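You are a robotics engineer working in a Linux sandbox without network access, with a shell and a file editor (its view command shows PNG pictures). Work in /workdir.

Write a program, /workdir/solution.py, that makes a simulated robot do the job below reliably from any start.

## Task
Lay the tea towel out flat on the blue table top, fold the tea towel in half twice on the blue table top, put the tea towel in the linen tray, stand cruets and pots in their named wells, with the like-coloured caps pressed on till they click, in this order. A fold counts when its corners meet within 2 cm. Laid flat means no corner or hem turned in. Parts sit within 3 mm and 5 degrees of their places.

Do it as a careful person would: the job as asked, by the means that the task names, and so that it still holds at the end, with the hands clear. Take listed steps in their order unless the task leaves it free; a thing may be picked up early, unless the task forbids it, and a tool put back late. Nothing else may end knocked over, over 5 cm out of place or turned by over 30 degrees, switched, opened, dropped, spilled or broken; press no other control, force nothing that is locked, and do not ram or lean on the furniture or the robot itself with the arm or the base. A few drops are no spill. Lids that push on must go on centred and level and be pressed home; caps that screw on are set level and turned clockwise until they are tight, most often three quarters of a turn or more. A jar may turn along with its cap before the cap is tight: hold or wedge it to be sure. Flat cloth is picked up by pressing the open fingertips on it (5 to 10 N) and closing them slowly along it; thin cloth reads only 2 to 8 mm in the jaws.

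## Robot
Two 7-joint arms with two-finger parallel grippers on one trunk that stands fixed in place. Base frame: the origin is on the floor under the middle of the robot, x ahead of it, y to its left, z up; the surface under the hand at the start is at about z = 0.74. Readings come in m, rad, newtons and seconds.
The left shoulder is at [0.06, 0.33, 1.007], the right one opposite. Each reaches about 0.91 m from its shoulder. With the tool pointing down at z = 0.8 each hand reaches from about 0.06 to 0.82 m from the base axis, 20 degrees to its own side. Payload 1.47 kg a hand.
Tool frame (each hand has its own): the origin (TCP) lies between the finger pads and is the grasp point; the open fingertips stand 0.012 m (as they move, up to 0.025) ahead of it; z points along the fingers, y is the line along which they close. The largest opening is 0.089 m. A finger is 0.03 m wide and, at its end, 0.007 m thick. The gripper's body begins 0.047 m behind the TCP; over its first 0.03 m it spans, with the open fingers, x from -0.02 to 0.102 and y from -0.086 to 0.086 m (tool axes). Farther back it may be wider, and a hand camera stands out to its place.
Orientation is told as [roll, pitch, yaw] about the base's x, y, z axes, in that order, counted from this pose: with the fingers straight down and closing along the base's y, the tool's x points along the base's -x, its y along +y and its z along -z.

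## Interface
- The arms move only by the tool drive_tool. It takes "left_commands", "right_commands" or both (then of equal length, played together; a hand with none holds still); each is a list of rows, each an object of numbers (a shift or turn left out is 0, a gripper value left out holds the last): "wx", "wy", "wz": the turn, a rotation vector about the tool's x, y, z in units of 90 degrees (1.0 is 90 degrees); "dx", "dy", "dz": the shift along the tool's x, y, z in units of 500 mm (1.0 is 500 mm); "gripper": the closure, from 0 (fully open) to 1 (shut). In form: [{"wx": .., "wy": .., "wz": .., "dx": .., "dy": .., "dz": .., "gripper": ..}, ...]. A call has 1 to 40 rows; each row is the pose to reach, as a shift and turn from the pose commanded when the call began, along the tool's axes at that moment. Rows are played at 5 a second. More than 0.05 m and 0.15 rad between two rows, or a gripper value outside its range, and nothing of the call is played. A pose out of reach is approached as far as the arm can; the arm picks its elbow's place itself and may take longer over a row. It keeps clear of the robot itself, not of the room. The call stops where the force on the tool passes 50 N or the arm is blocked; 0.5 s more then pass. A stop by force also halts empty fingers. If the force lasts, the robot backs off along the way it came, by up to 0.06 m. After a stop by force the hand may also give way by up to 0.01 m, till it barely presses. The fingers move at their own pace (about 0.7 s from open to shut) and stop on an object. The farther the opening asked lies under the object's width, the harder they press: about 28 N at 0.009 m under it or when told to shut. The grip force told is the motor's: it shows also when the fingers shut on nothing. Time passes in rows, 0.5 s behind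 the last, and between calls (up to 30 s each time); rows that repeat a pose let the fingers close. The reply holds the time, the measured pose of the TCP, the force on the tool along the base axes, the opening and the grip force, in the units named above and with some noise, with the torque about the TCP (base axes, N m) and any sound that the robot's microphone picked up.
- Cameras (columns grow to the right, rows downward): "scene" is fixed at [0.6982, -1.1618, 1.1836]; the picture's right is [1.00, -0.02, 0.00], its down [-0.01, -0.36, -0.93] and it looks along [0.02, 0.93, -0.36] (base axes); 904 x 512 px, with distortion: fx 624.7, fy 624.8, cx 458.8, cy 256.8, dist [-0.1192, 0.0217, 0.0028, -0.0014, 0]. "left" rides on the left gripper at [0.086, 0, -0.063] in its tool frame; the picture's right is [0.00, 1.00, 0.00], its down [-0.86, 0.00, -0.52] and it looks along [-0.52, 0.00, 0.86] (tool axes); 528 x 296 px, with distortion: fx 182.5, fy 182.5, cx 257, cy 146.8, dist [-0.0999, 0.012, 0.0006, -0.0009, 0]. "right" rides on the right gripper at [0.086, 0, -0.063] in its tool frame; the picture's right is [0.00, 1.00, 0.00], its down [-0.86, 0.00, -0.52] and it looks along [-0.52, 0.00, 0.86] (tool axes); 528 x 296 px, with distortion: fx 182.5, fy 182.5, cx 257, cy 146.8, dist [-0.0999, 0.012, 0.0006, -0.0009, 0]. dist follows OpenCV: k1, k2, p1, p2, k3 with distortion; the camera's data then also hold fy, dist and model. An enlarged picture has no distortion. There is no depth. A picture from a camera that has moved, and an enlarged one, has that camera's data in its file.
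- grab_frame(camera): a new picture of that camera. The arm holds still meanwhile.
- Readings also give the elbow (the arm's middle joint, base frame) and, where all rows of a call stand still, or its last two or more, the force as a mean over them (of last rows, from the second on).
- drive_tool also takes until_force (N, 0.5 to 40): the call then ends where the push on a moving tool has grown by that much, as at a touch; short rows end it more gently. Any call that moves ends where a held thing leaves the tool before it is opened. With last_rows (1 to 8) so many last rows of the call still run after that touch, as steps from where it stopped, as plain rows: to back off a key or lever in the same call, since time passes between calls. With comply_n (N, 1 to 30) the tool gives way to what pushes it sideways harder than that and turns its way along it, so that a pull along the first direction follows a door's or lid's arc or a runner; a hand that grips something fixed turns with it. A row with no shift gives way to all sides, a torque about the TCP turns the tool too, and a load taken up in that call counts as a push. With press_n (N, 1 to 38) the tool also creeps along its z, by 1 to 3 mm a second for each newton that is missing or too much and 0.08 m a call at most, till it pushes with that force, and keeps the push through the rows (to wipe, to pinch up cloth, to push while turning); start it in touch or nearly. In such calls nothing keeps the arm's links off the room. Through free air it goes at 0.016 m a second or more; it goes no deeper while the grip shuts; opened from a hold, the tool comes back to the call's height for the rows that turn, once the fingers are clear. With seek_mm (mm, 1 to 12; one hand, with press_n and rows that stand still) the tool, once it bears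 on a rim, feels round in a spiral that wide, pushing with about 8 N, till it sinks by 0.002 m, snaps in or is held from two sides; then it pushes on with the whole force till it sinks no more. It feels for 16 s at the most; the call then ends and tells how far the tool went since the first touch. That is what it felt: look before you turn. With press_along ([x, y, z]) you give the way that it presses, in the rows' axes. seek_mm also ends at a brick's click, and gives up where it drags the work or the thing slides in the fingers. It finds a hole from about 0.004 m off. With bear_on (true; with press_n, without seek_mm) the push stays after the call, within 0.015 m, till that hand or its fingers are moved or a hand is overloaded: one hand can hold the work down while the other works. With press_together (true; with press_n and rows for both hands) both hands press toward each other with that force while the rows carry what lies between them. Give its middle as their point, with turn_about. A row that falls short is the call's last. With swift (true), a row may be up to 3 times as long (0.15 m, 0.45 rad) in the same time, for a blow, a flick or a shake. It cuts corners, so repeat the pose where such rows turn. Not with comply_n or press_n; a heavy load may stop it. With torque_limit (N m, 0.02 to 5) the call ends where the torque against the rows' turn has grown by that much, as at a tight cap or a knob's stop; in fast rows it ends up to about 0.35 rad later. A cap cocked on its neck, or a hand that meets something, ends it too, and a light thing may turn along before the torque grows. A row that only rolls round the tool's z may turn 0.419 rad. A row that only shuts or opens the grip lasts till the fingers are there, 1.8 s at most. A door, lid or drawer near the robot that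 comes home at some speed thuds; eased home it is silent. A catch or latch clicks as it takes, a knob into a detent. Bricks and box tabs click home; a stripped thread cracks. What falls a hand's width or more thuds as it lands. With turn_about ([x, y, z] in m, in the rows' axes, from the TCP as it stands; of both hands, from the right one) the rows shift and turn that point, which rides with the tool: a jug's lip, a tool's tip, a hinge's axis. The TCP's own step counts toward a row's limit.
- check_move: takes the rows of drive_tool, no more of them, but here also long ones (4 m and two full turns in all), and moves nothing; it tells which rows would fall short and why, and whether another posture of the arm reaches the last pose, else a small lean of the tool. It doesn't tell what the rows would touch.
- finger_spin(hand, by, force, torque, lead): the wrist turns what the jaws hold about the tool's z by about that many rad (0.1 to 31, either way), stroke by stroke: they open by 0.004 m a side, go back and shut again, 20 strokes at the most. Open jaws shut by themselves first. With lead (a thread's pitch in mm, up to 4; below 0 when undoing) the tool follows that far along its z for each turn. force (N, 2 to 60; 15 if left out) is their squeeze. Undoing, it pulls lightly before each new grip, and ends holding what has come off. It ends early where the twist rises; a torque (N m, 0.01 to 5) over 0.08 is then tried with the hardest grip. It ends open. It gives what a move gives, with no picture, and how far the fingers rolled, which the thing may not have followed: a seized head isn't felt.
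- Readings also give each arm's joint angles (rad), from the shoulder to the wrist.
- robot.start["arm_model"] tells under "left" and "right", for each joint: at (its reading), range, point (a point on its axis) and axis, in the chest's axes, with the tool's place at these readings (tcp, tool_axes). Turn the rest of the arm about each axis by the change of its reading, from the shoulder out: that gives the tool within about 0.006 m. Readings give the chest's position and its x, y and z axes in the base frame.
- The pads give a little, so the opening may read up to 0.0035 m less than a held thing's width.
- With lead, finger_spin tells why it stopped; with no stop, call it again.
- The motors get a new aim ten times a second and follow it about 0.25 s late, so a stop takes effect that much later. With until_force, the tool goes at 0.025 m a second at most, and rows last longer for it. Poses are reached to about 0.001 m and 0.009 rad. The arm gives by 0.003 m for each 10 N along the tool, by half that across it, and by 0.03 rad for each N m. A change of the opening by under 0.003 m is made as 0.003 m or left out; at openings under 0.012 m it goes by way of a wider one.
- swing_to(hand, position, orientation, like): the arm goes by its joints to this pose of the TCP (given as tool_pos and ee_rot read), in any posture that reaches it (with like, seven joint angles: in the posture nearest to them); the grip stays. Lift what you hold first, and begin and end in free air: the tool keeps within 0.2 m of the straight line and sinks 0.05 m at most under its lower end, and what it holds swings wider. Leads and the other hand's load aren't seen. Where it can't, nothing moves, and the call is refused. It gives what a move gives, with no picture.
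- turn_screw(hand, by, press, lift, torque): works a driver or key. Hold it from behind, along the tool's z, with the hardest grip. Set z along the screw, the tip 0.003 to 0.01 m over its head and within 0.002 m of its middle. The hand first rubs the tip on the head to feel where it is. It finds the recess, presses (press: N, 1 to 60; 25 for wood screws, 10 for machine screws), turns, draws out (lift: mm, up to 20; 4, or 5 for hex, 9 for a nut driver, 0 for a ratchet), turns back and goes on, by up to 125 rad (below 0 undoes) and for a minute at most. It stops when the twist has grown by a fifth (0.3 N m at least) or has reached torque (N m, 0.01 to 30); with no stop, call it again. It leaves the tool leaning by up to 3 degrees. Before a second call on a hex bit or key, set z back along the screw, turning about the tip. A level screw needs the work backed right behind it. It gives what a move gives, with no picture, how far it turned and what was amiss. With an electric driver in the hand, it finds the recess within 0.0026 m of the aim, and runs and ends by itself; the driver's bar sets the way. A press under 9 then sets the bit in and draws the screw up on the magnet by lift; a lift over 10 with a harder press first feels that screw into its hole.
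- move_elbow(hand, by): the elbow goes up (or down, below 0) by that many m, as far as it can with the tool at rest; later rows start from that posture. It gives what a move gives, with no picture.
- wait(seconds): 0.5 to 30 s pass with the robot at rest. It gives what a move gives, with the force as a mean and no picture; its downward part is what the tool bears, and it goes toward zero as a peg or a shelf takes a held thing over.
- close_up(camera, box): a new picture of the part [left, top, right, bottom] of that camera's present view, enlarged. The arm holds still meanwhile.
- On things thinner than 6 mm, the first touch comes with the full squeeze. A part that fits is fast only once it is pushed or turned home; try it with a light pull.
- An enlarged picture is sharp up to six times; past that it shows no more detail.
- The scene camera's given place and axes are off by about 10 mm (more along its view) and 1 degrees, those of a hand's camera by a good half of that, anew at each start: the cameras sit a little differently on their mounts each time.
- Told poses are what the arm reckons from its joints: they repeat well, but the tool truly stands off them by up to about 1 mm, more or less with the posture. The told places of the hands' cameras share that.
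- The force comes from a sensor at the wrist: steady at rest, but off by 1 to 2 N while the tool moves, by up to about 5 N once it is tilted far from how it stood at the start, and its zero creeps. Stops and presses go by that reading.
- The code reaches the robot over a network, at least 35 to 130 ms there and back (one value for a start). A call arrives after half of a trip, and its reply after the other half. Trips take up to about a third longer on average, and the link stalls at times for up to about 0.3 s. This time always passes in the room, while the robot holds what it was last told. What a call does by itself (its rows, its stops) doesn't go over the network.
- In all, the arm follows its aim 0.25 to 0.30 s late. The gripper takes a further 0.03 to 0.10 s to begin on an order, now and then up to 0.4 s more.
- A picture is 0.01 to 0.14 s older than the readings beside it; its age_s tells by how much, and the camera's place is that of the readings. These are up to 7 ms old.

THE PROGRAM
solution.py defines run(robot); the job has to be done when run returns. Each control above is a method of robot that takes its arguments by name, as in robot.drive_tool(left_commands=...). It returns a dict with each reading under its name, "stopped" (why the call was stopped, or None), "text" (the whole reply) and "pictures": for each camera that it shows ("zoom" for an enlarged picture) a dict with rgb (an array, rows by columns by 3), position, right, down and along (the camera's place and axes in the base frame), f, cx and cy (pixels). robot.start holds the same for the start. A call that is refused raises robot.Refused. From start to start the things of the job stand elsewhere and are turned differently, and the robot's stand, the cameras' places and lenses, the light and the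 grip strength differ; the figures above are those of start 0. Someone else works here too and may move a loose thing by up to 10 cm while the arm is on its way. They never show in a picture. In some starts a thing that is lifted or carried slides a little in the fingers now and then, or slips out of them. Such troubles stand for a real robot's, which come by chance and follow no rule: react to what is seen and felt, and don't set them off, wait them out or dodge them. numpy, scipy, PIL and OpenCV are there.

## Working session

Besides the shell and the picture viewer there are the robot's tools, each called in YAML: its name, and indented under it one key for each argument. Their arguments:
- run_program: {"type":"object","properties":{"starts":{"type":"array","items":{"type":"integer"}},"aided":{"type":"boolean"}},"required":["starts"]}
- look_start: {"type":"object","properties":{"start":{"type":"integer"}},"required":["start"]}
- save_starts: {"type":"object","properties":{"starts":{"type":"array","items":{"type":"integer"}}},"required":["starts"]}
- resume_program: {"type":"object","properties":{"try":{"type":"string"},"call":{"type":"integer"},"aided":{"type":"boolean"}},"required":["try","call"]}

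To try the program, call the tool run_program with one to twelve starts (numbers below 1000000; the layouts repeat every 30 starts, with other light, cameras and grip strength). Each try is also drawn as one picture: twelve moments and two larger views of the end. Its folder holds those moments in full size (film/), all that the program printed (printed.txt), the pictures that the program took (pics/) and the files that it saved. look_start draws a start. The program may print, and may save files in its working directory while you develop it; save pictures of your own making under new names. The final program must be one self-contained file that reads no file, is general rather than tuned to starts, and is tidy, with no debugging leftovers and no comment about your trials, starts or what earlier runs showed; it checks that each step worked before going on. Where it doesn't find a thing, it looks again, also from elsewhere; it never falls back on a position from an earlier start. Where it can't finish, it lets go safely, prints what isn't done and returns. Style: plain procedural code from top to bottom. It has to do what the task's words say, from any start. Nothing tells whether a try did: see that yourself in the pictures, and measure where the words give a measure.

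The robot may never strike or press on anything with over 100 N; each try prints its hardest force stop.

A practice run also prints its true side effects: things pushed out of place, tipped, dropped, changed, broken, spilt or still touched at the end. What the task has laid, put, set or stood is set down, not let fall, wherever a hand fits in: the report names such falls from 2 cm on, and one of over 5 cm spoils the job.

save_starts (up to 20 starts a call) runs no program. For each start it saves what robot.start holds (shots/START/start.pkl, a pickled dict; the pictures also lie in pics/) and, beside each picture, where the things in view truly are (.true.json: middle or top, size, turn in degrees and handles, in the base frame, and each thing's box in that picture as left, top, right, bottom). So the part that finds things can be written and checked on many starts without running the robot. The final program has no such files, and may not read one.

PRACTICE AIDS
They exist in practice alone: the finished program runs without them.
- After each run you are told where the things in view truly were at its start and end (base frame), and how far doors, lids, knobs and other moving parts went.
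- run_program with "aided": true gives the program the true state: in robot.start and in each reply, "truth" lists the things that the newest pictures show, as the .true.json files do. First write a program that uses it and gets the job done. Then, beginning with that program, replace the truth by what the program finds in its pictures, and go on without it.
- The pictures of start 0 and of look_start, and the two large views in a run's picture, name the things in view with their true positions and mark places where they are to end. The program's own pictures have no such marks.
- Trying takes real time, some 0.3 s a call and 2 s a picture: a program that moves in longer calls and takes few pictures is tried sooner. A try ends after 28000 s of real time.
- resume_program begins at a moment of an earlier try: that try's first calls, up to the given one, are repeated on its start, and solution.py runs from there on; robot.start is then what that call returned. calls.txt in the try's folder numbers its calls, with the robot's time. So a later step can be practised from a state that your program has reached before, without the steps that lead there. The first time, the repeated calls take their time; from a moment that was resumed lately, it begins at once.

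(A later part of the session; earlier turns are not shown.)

```bash
cd /workdir && ls && wc -l src/*.py && cat src/10_core.py
```

```text
build.py
dev
lay.png
lay.py
lg.py
lgc.sh
m0.png
m1.png
m2.png
mont.py
om.py
ortho.py
pics
pm.py
room.py
runs
shots
sl.py
sm.py
sm.sh
solution.py
src
start0
t
tab.py
tops.py
v.png
zm.py
  275 src/10_core.py
  103 src/20_see.py
  294 src/30_find.py
  101 src/35_survey.py
  391 src/40_cloth.py
   50 src/45_fold.py
  406 src/50_items.py
   62 src/80_dev.py
   55 src/90_exp.py
   28 src/91_res.py
   17 src/93_slip.py
 1782 total
"""Spread, fold and put away the tea towel, then fill the cruet stand and cap the cruets."""
import itertools
import math

import cv2
import numpy as np
from scipy import ndimage
from scipy.optimize import least_squares
from scipy.spatial.transform import Rotation

HANDS = ("left", "right")
SIDE = {"left": 1, "right": -1}
OTHER = {"left": "right", "right": "left"}
SHOULDER = {"left": np.array([0.06, 0.33, 1.007]), "right": np.array([0.06, -0.33, 1.007])}
REST = {"left": [0.42, 0.3, 1.12], "right": [0.37, -0.52, 1.12]}
UP = np.array([0.0, 0.0, 1.0])
CIRCLE = np.array([(math.cos(angle), math.sin(angle)) for angle in np.radians(np.arange(0, 360, 20))])
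TOOL_DOWN = np.diag([-1.0, 1.0, -1.0])
CAMERA_IN_TOOL = np.array([0.086, 0.0, -0.063])
CAMERA_PITCH = 31.1
FINGERTIP = 0.025
FULL_GAP = 0.089
TABLE_Z = 0.74
SAFE_HEIGHT = 0.135

state = {}


class Trouble(Exception):
    """A step did not go as planned."""


class Slipped(Trouble):
    """What a hand held has left it."""


# ---------------------------------------------------------------- geometry

def unit(vector):
    return np.asarray(vector, float) / (np.linalg.norm(vector) + 1e-12)


def heading(degrees):
    return np.array([math.cos(math.radians(degrees)), math.sin(math.radians(degrees))])


def bearing(vector):
    return math.degrees(math.atan2(vector[1], vector[0]))


def wrap(degrees, period=360):
    return (degrees + period / 2) % period - period / 2


def above(point, height):
    """The point at this height over the table top."""
    return np.array([point[0], point[1], TABLE_Z + height])


def distance(a, b):
    return float(np.linalg.norm(np.asarray(a)[:2] - np.asarray(b)[:2]))


def rectangle(centre, size, yaw):
    along, across = heading(yaw) * size[0] / 2, heading(yaw + 90) * size[1] / 2
    return np.array([centre[:2] + i * along + j * across for i, j in ((-1, 1), (-1, -1), (1, -1), (1, 1))])


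def separation(first, second):
    """The gap between two convex outlines; below zero where they overlap."""
    gaps = []
    for one, two in ((first, second), (second, first)):
        for a, b in zip(one, np.roll(one, -1, axis=0)):
            if distance(a, b) > 1e-9:
                normal = unit([b[1] - a[1], a[0] - b[0]])
                normal *= np.sign(normal @ (a - one.mean(axis=0)))
                gaps.append(((two - a) @ normal).min())
    return max(gaps)


def lean(tilt, toward):
    """The turn that swings downward fingers by `tilt` toward an azimuth."""
    return Rotation.from_rotvec(np.append(heading(toward - 90), 0) * math.radians(tilt)).as_matrix()


def about_z(degrees):
    return Rotation.from_euler("z", degrees, degrees=True).as_matrix()


def attitude(azimuth, tilt=0.0):
    """Tool axes with the camera on the side `azimuth` and the fingers leaning that way by `tilt`."""
    return lean(tilt, azimuth) @ about_z(azimuth + 180) @ TOOL_DOWN


def camera_side(axes):
    """The azimuth of the hand's camera once the lean is taken out."""
    return bearing(Rotation.align_vectors([[0, 0, -1.0]], [axes[:, 2]])[0].apply(axes[:, 0]))


def outward(hand, point):
    return bearing(np.asarray(point)[:2] - SHOULDER[hand][:2])


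def wrist_offset(hand, pose):
    """From the shoulder to the wrist, for a pose of the tool."""
    along = pose[1][:, 2]
    offset = pose[0] - 0.247 * along - SHOULDER[hand]
    return offset - 0.076 * unit(offset - along * (offset @ along))


def too_far(hand, pose, limit=0.615):
    return np.linalg.norm(wrist_offset(hand, pose)) > limit


def too_near(hand, pose):
    offset = wrist_offset(hand, pose)
    return offset[:2] @ heading(outward(hand, pose[0])) < 0.19 - max(0.0, offset[2] - 0.15) / 2


def tip_pose(hand, tip, azimuth, tilt=0, level=False):
    """The pose with the shut fingertips at `tip`, leaning outward by `tilt` or as far as the reach asks.

    With `level` both fingertips stay equally high."""
    toward = outward(hand, tip)
    if level:
        toward = azimuth if abs(wrap(azimuth - toward)) <= 90 else azimuth + 180

    def leaning(angle):
        axes = lean(angle, toward) @ attitude(azimuth)
        return np.asarray(tip) - FINGERTIP * axes[:, 2], axes

    def stretch(angle):
        return np.linalg.norm(wrist_offset(hand, leaning(angle)))

    while too_far(hand, leaning(tilt)) and tilt < 85 and stretch(tilt + 1) < stretch(tilt) - 0.0004:
        tilt += 1
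    while too_near(hand, leaning(tilt)) and tilt > -25:
        tilt -= 1
    return leaning(tilt)


def raised(pose, height):
    return pose[0] + [0, 0, height], pose[1]


# ---------------------------------------------------------------- moving

def call(control, **arguments):
    """Use a control that moves or waits, and keep its readings."""
    state["reading"] = getattr(state["robot"], control)(**arguments)
    return state["reading"]


def pose_of(hand):
    reading = state["reading"]
    axes = Rotation.from_euler("xyz", reading[hand + "_ee_rot"]).as_matrix() @ TOOL_DOWN
    return np.array(reading[hand + "_tool_pos"], float), axes


def tip_of(hand):
    position, axes = pose_of(hand)
    return position + FINGERTIP * axes[:, 2]


def azimuth_of(hand):
    return camera_side(pose_of(hand)[1])


def gap_of(hand):
    return state["reading"][hand + "_finger_gap"]


def closure(gap):
    return float(np.clip(1 - gap / FULL_GAP, 0, 1))


def row_to(origin, pose, gap=None):
    shift = origin[1].T @ (pose[0] - origin[0]) / 0.5
    turn = Rotation.from_matrix(origin[1].T @ pose[1]).as_rotvec() / (math.pi / 2)
    row = dict(zip(("dx", "dy", "dz", "wx", "wy", "wz"), map(float, np.append(shift, turn))))
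    if gap is not None:
        row["gripper"] = closure(gap)
    return row


def between(a, b, share):
    """A pose on the way from one to another; the camera never swings round past the robot's side."""
    spin = camera_side(b[1]) - camera_side(a[1])
    turn = Rotation.from_matrix((about_z(spin) @ a[1]).T @ b[1]).as_rotvec()
    return a[0] + share * (b[0] - a[0]), about_z(share * spin) @ a[1] @ Rotation.from_rotvec(share * turn).as_matrix()


def rows_needed(a, b, step):
    turns = [between(a, b, share)[1] for share in np.linspace(0, 1, 4)]
    turn = 3 * max(Rotation.from_matrix(one.T @ two).magnitude() for one, two in zip(turns, turns[1:]))
    return max(np.linalg.norm(b[0] - a[0]) / step, turn / 0.135, 1e-6)


def play(rows, **options):
    """Play rows, given for each hand as a list of (pose, gap)."""
    return call("drive_tool", **{hand + "_commands": [row_to(pose_of(hand), *row) for row in hand_rows]
                                 for hand, hand_rows in rows.items()}, **options)


def travel(ways, step=0.045, gap=None, **options):
    """Move smoothly through the poses that `ways` lists for each hand; true where a touch ended the move."""
    ways = {hand: [pose_of(hand)] + list(way) for hand, way in ways.items()}
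    legs = max(len(way) for way in ways.values()) - 1
    ways = {hand: way + [way[-1]] * (legs + 1 - len(way)) for hand, way in ways.items()}
    marks = np.cumsum([0] + [max(rows_needed(way[i], way[i + 1], step) for way in ways.values()) for i in range(legs)])
    pace = np.concatenate([[0.5], np.ones(max(0, math.ceil(marks[-1] - 1.25))), [0.5, 0.25]])
    if marks[-1] < 0.5:
        pace = np.ones(1)
    stations = np.interp(np.cumsum(pace) / pace.sum() * marks[-1], marks, np.arange(legs + 1))
    for first in range(0, len(stations), 40):
        rows = {hand: [] for hand in ways}
        for station in stations[first:first + 40]:
            leg = min(int(station), legs - 1)
            for hand, way in ways.items():
                rows[hand].append((between(way[leg], way[leg + 1], station - leg), gap))
        stopped = play(rows, **options)["stopped"]
        if stopped and "until_force" in options and "as much as was asked" in stopped:
            return True
        if stopped:
            raise (Slipped if "left the tool" in stopped else Trouble)(stopped)
        for hand in ways:
            if np.linalg.norm(pose_of(hand)[0] - rows[hand][-1][0][0]) > 0.012:
                raise Trouble(f"the {hand} hand did not get where it was sent")
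    return False


def carry(routes, **options):
    """Lead the fingertips along straight legs; `routes` lists (tip, azimuth) for each hand."""
    routes = {hand: [(tip_of(hand), azimuth_of(hand))] + list(route) for hand, route in routes.items()}
    ways = {hand: [] for hand in routes}
    for leg in range(max(len(route) for route in routes.values()) - 1):
        ends = {hand: (route[min(leg, len(route) - 1)], route[min(leg + 1, len(route) - 1)])
                for hand, route in routes.items()}
        pieces = 1 + int(max(np.linalg.norm(b[0] - a[0]) / 0.12 + abs(b[1] - a[1]) / 90 for a, b in ends.values()))
        for share in np.arange(1, pieces + 1) / pieces:
            for hand, (a, b) in ends.items():
                ways[hand].append(tip_pose(hand, a[0] + share * (b[0] - a[0]), a[1] + share * (b[1] - a[1])))
    return travel(ways, **options)


def fly(poses, gap=None):
    """Take each hand to its pose, over the top of everything on the table."""
    def high(pose):
        return raised(pose, max(0.0, TABLE_Z + SAFE_HEIGHT - pose[0][2] - FINGERTIP * pose[1][2, 2]))

    rise(poses, SAFE_HEIGHT)
    travel({hand: [high(pose), pose] for hand, pose in poses.items()}, gap=gap)


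def set_gap(hands, gap):
    call("drive_tool", **{hand + "_commands": [{"gripper": closure(gap)}] for hand in hands})


def rise(hands, height):
    """Lift the hands straight up till their fingertips are at least this high."""
    poses = {hand: raised(pose_of(hand), TABLE_Z + height - tip_of(hand)[2])
             for hand in hands if tip_of(hand)[2] < TABLE_Z + height - 0.01}
    if poses:
        travel({hand: [tip_pose(hand, above(tip_of(hand), height), azimuth_of(hand)) if too_far(hand, pose) else pose]
                for hand, pose in poses.items()})


def rest(hand):
    """Take an empty hand out of the way, with the arm in the posture that reaches all over the table."""
    if np.linalg.norm(pose_of(hand)[0] - REST[hand]) > 0.01:
        rise([hand], 0.2)
        call("swing_to", hand=hand, position=REST[hand], like=[0, -0.3, 0, 1.9, 0, 1.3, 0],
             orientation=Rotation.from_matrix(attitude(0, 5) @ TOOL_DOWN).as_euler("xyz").tolist())
```

```bash
cd /workdir && cat src/50_items.py
```

```text
# ---------------------------------------------------------------- cruets, pots and caps: planning

CAP_SEAT = 0.09
CRUET_OF = {"green cap": "oil cruet", "purple cap": "vinegar cruet"}


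def hand_points(gap):
    """Points on the fingers, the gripper's body and its camera, in the tool's axes."""
    fingers = [(x, side * (gap / 2 + out), z) for z, thick in ((0.025, 0.007), (0.005, 0.012), (-0.015, 0.02), (-0.035, 0.035))
               for out in (0, thick) for x in (-0.015, 0, 0.015) for side in (-1, 1)]
    body = [(x, y, z) for x, z in ((-0.02, -0.047), (0.02, -0.047), (-0.038, -0.08), (-0.045, -0.13))
            for y in np.linspace(-0.075, 0.075, 7)]
    camera = [(x, y, -0.047) for x in (0.05, 0.075, 0.102) for y in (-0.025, 0, 0.025)]
    return np.array(fingers + body + camera)


def room_for(points, skipped):
    """How far points stay from the stand, the tray, a heaped towel and the small things that are not skipped."""
    heights = points[:, 2] - TABLE_Z
    gaps = [np.maximum(clear_of(points, state[kind], size), heights - height)
            for kind, size, height in (("stand", STAND_SIZE, STAND_HEIGHT - 0.006), ("tray", TRAY_SIZE, TRAY_HEIGHT))]
    if len(state["heap"]):
        gaps.append(np.maximum(np.linalg.norm(points[:, None, :2] - state["heap"], axis=-1).min(axis=1), heights - 0.03) + 0.003)
    for name, place in state["things"].items():
        shape, apart = SHAPE[name], np.linalg.norm(points[:, :2] - place, axis=1)
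        if name not in skipped:
            gaps += [np.maximum(apart - shape["radius"], heights - shape["shoulder"] - 0.01),
                     np.maximum(apart - CAP["radius"], heights - shape["height"] - 0.009)]
    return float(np.min(gaps))


def grasp_pose(name, foot, azimuth, tilt):
    """The pose in which the hand holds a thing whose foot is at this point."""
    axes, angle = attitude(azimuth, tilt), math.radians(tilt)
    height = SHAPE[name]["grip"] + 0.01 * math.cos(angle) + 0.015 * math.sin(angle)
    return foot + [0, 0, height] - (FINGERTIP - 0.01) * axes[:, 2], axes


def foot_of(name):
    return above(state["things"][name], floor_at(state["things"][name]))


def open_gap(name):
    return 2 * SHAPE[name]["radius"] + 0.016


def plan_move(name, goal):
    """The lean with which to move a thing, and the azimuths at which to take it and to set it down."""
    points = hand_points(open_gap(name))

    def best_side(foot, tilt):
        options = [(-1.0, 0)]
        for azimuth in range(-120, 121, 15):
            pose = grasp_pose(name, foot, azimuth, tilt)
            if not (too_far("right", raised(pose, max(0.04, TABLE_Z + 0.15 - pose[0][2])), 0.625) or too_near("right", pose)):
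                room = min(room_for(pose[0] + points @ pose[1].T, [name]), 0.01)
                options.append((room - 1e-5 * abs(azimuth - outward("right", foot)), azimuth))
        return max(options)

    plans = [(tilt, best_side(foot_of(name), tilt), best_side(goal, tilt)) for tilt in range(0, 51, 5)]
    tilt, taking, setting = max(plans, key=lambda plan: min(plan[1][0], plan[2][0]) - 5e-5 * plan[0])
    print("PLAN", name, tilt, np.round(taking[0] * 1000), taking[1], np.round(setting[0] * 1000), setting[1])  #dev
    if min(taking[0], setting[0]) < -0.006:
        raise Trouble(f"there is no room to move the {name}")
    return tilt, taking[1], setting[1]


def carrying_way(name, start, end, radius):
    """Poses that take a held thing from over one pose to over another, no higher than what lies between asks."""
    foot = ring(state["things"][name], radius + 0.004, floor_at(state["things"][name]))
    points = np.vstack([hand_points(2 * SHAPE[name]["radius"]), (foot - start[0]) @ start[1]])
    for lift in np.arange(0.02, 0.15, 0.01):
        way = [raised(pose, max(start[0][2] + lift, end[0][2] + 0.035) - pose[0][2]) for pose in (start, end)]
        poses = [between(*way, share) for share in np.linspace(0, 1, 30)]
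        if room_for(np.vstack([position + points @ axes.T for position, axes in poses]), [name]) > 0.014:
            break
    return way


def clear_spot(name, reach):
    """The place, this far from the shoulder, at which the leaning hand has most room."""
    places = table_points(0.02, 0.08)
    places = places[(np.abs(np.linalg.norm(places - SHOULDER["right"][:2], axis=1) - reach) < 0.02) & (places[:, 1] < 0.05)]
    return max(places, key=lambda place: room_for(np.array([above(place + along * heading(outward("right", place)), 0)
                                                            for along in np.arange(-0.15, 0.16, 0.05)]), [name]))


# ---------------------------------------------------------------- cruets, pots and caps: handling

def holds(name):
    return abs(gap_of("right") - 2 * SHAPE[name]["radius"] + 0.001) < 0.005


def height_over(pose):
    return pose_of("right")[0][2] - pose[0][2]


def relocate(name):
    """Search the table, and then the stand, for a thing that is no longer where it was."""
    try:
        return search("right", name, lambda views: find_thing(views, name, least=0.45), [snapshot("right")])
    except Trouble:
        fly({"right": view_pose("right", state["stand"][0] - [0.1, 0], 0.3)})
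        return search("right", name, lambda views: find_thing(views, name, floor=STAND_HEIGHT), [snapshot("right")])


def examine(name):
    """Look at a thing from overhead, searching for it if need be; gives the way its top end points."""
    for _ in range(3):
        place = state["things"][name]
        fly({"right": view_pose("right", place, 0.27)}, gap=FULL_GAP)
        picture = enlargement("right", ring(place, 0.13))
        DEV.setdefault("shots", []).append(dict(picture, tag="exam " + name, truth=DEV.get("truth"), state={k: state[k] for k in ("mount", "blue", "table", "tray", "stand", "wells")}, things=dict(state["things"])))  #dev
        rough = find_thing([picture], name, place, 0.06, 0.4, floor_at(place))
        found = None if rough is None else fit_resting(picture, name, rough)
        print("EXAM", name, found, DEV.get("score"), DEV.get("rest"), found and miss(name, found[0]))  #dev
        if found:
            state["things"][name] = found[0]
            return found[1]
        state["things"][name] = relocate(name)
    raise Trouble(f"the {name} is not to be seen")


def grasp(name, pose, clearance):
    """Sink round a thing from this far above the pose that holds it, and close the jaws."""
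    travel({"right": [raised(pose, clearance)]}, gap=open_gap(name))
    if travel({"right": [pose]}, step=0.005, until_force=5):
        raise Trouble(f"the fingers met something on their way round the {name}")
    play({"right": [(pose, 2 * SHAPE[name]["radius"] + 0.004)] * 2})
    set_gap(["right"], 2 * SHAPE[name]["radius"] - 0.01)
    if not holds(name):
        raise Trouble(f"the {name} is not in the fingers")
    state["taken"] = pose


def bring(name, end, radius):
    """Carry the held thing, which is this wide round its middle, to just over the pose that sets it down."""
    way = carrying_way(name, pose_of("right"), end, radius)
    for poses, step in ((way[:1], 0.012), (way[1:] + [raised(end, 0.034)], 0.035)):
        travel({"right": poses}, step=step)
        if not holds(name):
            raise Slipped(f"the {name} has slipped out of the fingers")


def fetch(name, goal):
    """Pick up a standing thing and bring it over its goal; gives the pose that sets it down there."""
    tilt, taking, setting = plan_move(name, goal)
    fly({"right": raised(grasp_pose(name, foot_of(name), taking, tilt), 0.08)}, gap=open_gap(name))
    place = measure(close_view("right", name), name)
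    print("SEEN", name, None if place is None else miss(name, place))  #dev
    if place is None or distance(place, state["things"][name]) > 0.01:
        raise Trouble(f"the {name} has moved")
    state["things"][name] = place
    grasp(name, grasp_pose(name, foot_of(name), taking, tilt), SHAPE[name]["height"] - SHAPE[name]["grip"] + 0.01)
    end = grasp_pose(name, goal, setting, tilt)
    bring(name, end, SHAPE[name]["radius"])
    return end


def lower_till_touch(pose):
    """Sink gently to a little under a pose; true if the hand met something."""
    return travel({"right": [raised(pose, height_over(pose)), raised(pose, -0.006)]}, step=0.0022, until_force=4)


def press_down(force, rows, **options):
    """Push straight down with a force; true if a click was heard."""
    pose = pose_of("right")
    heard = str(play({"right": [(pose, None)] * rows}, press_n=force, press_along=(-pose[1][2]).tolist(), **options).get("heard"))
    print("PRESS", force, options, heard, (pose_of("right")[0] - pose[0]) * 1000)  #dev
    return "snap" in heard or "click" in heard


def release(name, place):
    play({"right": [(raised(pose_of("right"), 0.001), open_gap(name) - 0.006)] * 4})
    state["things"][name], state["taken"] = place[:2], None
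    travel({"right": [raised(pose_of("right"), SHAPE[name]["height"] - SHAPE[name]["grip"] + 0.015)]}, step=0.03)


def move_on_table(name, place):
    lower_till_touch(fetch(name, above(place, 0)))
    release(name, place)


def take_back(name):
    """Set a thing that is still in the fingers down where it was taken, and lift the hand clear."""
    start, state["taken"] = state["taken"], None
    if start and gap_of("right") > 2 * SHAPE[name]["radius"] - 0.009:
        travel({"right": carrying_way(name, start, pose_of("right"), SHAPE[name]["radius"])[::-1]}, step=0.025)
        lower_till_touch(start)
    set_gap(["right"], open_gap(name))
    rest("right")


def toppled_grip(name, place, top, axes):
    """The pose with these axes that holds the body of a thing that lies, or stands either way up, at this place."""
    shape = SHAPE[name]
    point = above(place, floor_at(place) + (shape["height"] / 2 if top[2] else shape["radius"])) - 0.008 * (shape is CRUET) * top
    return point - (FINGERTIP + 0.0125 - shape["radius"]) * axes[:, 2], axes


def shift_toppled(name, top, goal):
    """Take a thing that is not upright to another place as it is, and turn its top end outward as far as the wrist allows."""
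    place, straight = state["things"][name], outward("right", goal)
    azimuth = straight if top[2] else bearing(top)
    if abs(wrap(azimuth - straight)) > (90 if SHAPE[name] is CAP else 125):
        azimuth, straight = wrap(azimuth + 180), straight - 110 * (SHAPE[name] is not CAP)
    start = toppled_grip(name, place, top, tip_pose("right", above(place, SAFE_HEIGHT), azimuth)[1])
    start = raised(start, max(0.0, TABLE_Z + 0.002 - (start[0] + hand_points(open_gap(name)) @ start[1].T)[:, 2].min()))
    turn = about_z(straight - azimuth)
    end = above(goal, 0) + turn @ (start[0] - foot_of(name)), turn @ start[1]
    fly({"right": raised(start, 0.06)}, gap=open_gap(name))
    grasp(name, start, 0.04)
    bring(name, end, SHAPE[name]["height"] / 2)
    lower_till_touch(end)
    release(name, goal)


def tip_over(name, top):
    """Give a thing a quarter turn that raises the end which points outward and turns its foot outward."""
    place = state["things"][name]
    azimuth = outward("right", place) + (0 if top[2] else wrap(bearing(top) - outward("right", place), 180))
    goal = place + 0.06 * heading(azimuth)
    start = toppled_grip(name, place, top, attitude(azimuth, -28))
    end = toppled_grip(name, goal, np.append(heading(azimuth), 0) if top[2] else UP, attitude(azimuth, 59))
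    fly({"right": raised(start, 0.06)}, gap=open_gap(name))
    grasp(name, start, 0.04)
    bring(name, end, SHAPE[name]["radius"])
    lower_till_touch(end)
    release(name, goal)
    travel({"right": [tip_pose("right", above(place, 0.17), azimuth)]})
    rest("right")


def set_upright(name, top):
    """Take the next step toward standing a toppled thing up again."""
    place, spot_with_room = state["things"][name], clear_spot(name, 0.52)
    askew = not top[2] and abs(wrap(bearing(top) - outward("right", place), 180 if SHAPE[name] is CAP else 360)) > 25
    if askew or distance(place, spot_with_room) > 0.035:
        shift_toppled(name, top, spot_with_room)
    else:
        tip_over(name, top)


def persist(name, step):
    """Look at a thing and do a step with it, again and again till the step tells that it has worked."""
    for _ in range(16):
        top = examine(name)
        try:
            if step(name, top):
                return
        except Trouble as trouble:
            print(f"Trying again: {trouble}.")
            report("retry"); peek(state["things"][name], 130)  #dev
            take_back(name)
    raise Trouble(f"the {name} could not be put in its place")


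# ---------------------------------------------------------------- filling the stand

def seat(name):
    """Where the foot of a thing belongs."""
    return spot(state["stand"], *state["wells"][CRUET_OF.get(name, name)], WELL_FLOOR + CAP_SEAT * (name in CRUET_OF))


def locate_stand():
    """Measure the stand from above and read which well is which."""
    for _ in range(4):
        centre = state["stand"][0]
        fly({"right": view_pose("right", centre, 0.28)}, gap=FULL_GAP)
        picture = enlargement("right", ring(centre, 0.125, STAND_HEIGHT))
        DEV.setdefault("shots", []).append(dict(picture, tag="stand", truth=DEV.get("truth"), mount=state["mount"], blue=state["blue"]))  #dev
        rough = state["stand"] if state["wells"] else find_stand([picture])
        if rough is not None:
            if not state["wells"]:
                rough, state["wells"] = read_labels(picture, fit_stand(picture, rough)[0])
            place, sharpness = fit_stand(picture, rough)
            print("STAND", miss("wooden cruet stand", place[0]), round(sharpness, 2), round(place[1], 1))  #dev
            if sharpness > 0.25:
                state["stand"] = place
                state["things"].update({name: seat(name)[:2] for name in state["done"] if name in SHAPE})
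                return
        state["wells"] = None
        state["stand"] = search("right", "cruet stand", find_stand, [snapshot("right")])
    raise Trouble("the cruet stand could not be measured")


def work_in(name, end):
    """Lower a held thing into its seat, letting the hand give way to the rim; true if it sinks all the way."""
    if not lower_till_touch(end):
        raise Trouble(f"the seat of the {name} is not where it was")
    print("TOUCH", name, round(height_over(end) * 1000, 1))  #dev
    for options in ({"comply_n": 1}, {"comply_n": 1}, {"seek_mm": 6}):
        if height_over(end) > 0.005:
            press_down(8, 8, **options)
    return height_over(end) <= 0.005


def press_top(name, force):
    """Press on a thing in its seat with the shut fingertips; true if its top is then as low as it should be."""
    top = seat(name) + SHAPE[name]["height"] * UP
    position, axes = tip_pose("right", top, outward("right", top), level=True)
    pose = position + 0.015 * axes[:, 0] * (axes[2, 0] > 0.04), axes
    fly({"right": raised(pose, 0.03)}, gap=0.0)
    touched = lower_till_touch(pose)
    print("TOP", name, touched, round(height_over(pose) * 1000, 1))  #dev
    clicked = touched and height_over(pose) < 0.012 and press_down(force, 8)
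    low = touched and height_over(pose) < 0.003 - 0.0003 * force
    print("TOP", name, clicked, round(height_over(pose) * 1000, 1))  #dev
    travel({"right": [raised(pose, 0.04)]}, step=0.02)
    return clicked or low


def stand_in_well(name, goal):
    if distance(state["things"][name], goal) < 0.006 and press_top(name, 4):
        return True
    sunk = work_in(name, fetch(name, goal))
    release(name, goal)
    if DEV.get("top"): print("CHECK", press_top(name, 4))  #dev
    return sunk or press_top(name, 4)


def put_cap_on(name, goal):
    origin = state["things"][name]
    on_neck = work_in(name, fetch(name, goal))
    clicked = press_down(21, 7)
    if not (on_neck or clicked):
        raise Trouble(f"the {name} does not go on")
    release(name, goal)
    if DEV.get("top"): print("CHECK", press_top(name, 26))  #dev
    if not (clicked or press_top(name, 26) or press_top(name, 34)):
        state["things"][name] = origin
        raise Trouble(f"the {name} has not clicked home")
    return True


def put_in_place(name, top):
    """Take a thing to its seat, or a step toward that: upright first, and farther out where the hand has to lean far."""
    if top[2] < 1:
        return set_upright(name, top)
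    locate_stand()
    goal, reach = seat(name), distance(state["things"][name], SHOULDER["right"])
    if reach < 0.6 and plan_move(name, goal)[0] > 11 + 40 * reach:
        return move_on_table(name, clear_spot(name, 0.66))
    return put_cap_on(name, goal) if name in CRUET_OF else stand_in_well(name, goal)


def fill_stand():
    """Stand the pots and cruets in their wells, the farther one of each pair first, and cap the cruets."""
    rest("left")
    locate_stand()
    for pair in (("salt pot", "pepper pot"), ("oil cruet", "vinegar cruet"), CRUET_OF):
        for name in sorted(pair, key=lambda name: -distance(seat(name), SHOULDER["right"])):
            persist(name, put_in_place)
            state["done"].append(name)
            report(name)  #dev


# ---------------------------------------------------------------- making room for the towel

def plan_bay():
    """The place, between tray and stand, in which the towel is to be spread."""
    others = [rectangle(state[kind][0], size, state[kind][1]) for kind, size in (("tray", TRAY_SIZE), ("stand", STAND_SIZE))]

    def merit(place):
        outline = rectangle(place[0] + TOWEL_LENGTH / 2 * heading(place[1]), (TOWEL_LENGTH, TOWEL_WIDTH), place[1])
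        room = [separation(outline, other) for other in others]
        reach = max(distance(outline[3], SHOULDER["left"]), distance(outline[2], SHOULDER["right"]))
        return min(*room, 0.04) + 0.1 * min(*room, 0.08) - 0.001 * abs(place[1]) - 0.02 * abs(place[0][1]) - max(0.0, reach - 0.88)

    front = max(state["table"][0][0] + 0.025, 0.31)
    state["bay"] = max(((np.array([front + TOWEL_WIDTH / 2 * abs(heading(yaw)[1]), y]), yaw)
                        for yaw in range(-16, 17, 4) for y in np.arange(-0.2, 0.2, 0.01)), key=merit)


def out_of_the_way(name, places):
    """By how much a thing standing at these places would be out of the way of the work on the towel."""
    margin = {0.02: 0.06, 0.06: 0.085, 0.102: 0.16}[SHAPE[name]["height"]]
    room = clear_of(places, (bay(0.2, 0)[:2], state["bay"][1]), (0.7, TOWEL_WIDTH))
    return np.minimum(room, np.linalg.norm(places[:, None] - state["heap"], axis=-1).min(axis=1) + 0.02) - margin


def park(name, top):
    """Move a thing that is in the towel's way over to the right."""
    here = state["things"][name]
    if out_of_the_way(name, here[None])[0] > -0.01:
        return True
    places = table_points(0.01, 0.04 if top[2] else 0.07)
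    reach = np.linalg.norm(places - SHOULDER["right"][:2], axis=1)
    places = places[(reach > 0.3) & (reach < 0.72) & (places[:, 1] < bay(0.2, 0)[1])]
    apart = np.min([np.linalg.norm(places - place, axis=1) - 0.07 for other, place in state["things"].items() if other != name]
                   + [clear_of(places, state["stand"], STAND_SIZE) - 0.055], axis=0) - 0.03 * (not top[2])
    merit = 2 * np.minimum(apart, 0) + np.minimum(out_of_the_way(name, places), 0) + 0.1 * np.minimum(apart, 0.03)
    goal = places[np.argmax(merit - 0.02 * np.linalg.norm(places - here, axis=1))]
    if top[2] < 1:
        shift_toppled(name, top, goal)
    else:
        move_on_table(name, goal)
    return True


def make_room():
    for name in sorted(SHAPE, key=lambda name: (-SHAPE[name]["height"], state["things"][name][1])):
        if out_of_the_way(name, state["things"][name][None])[0] < -0.01:
            persist(name, park)
```

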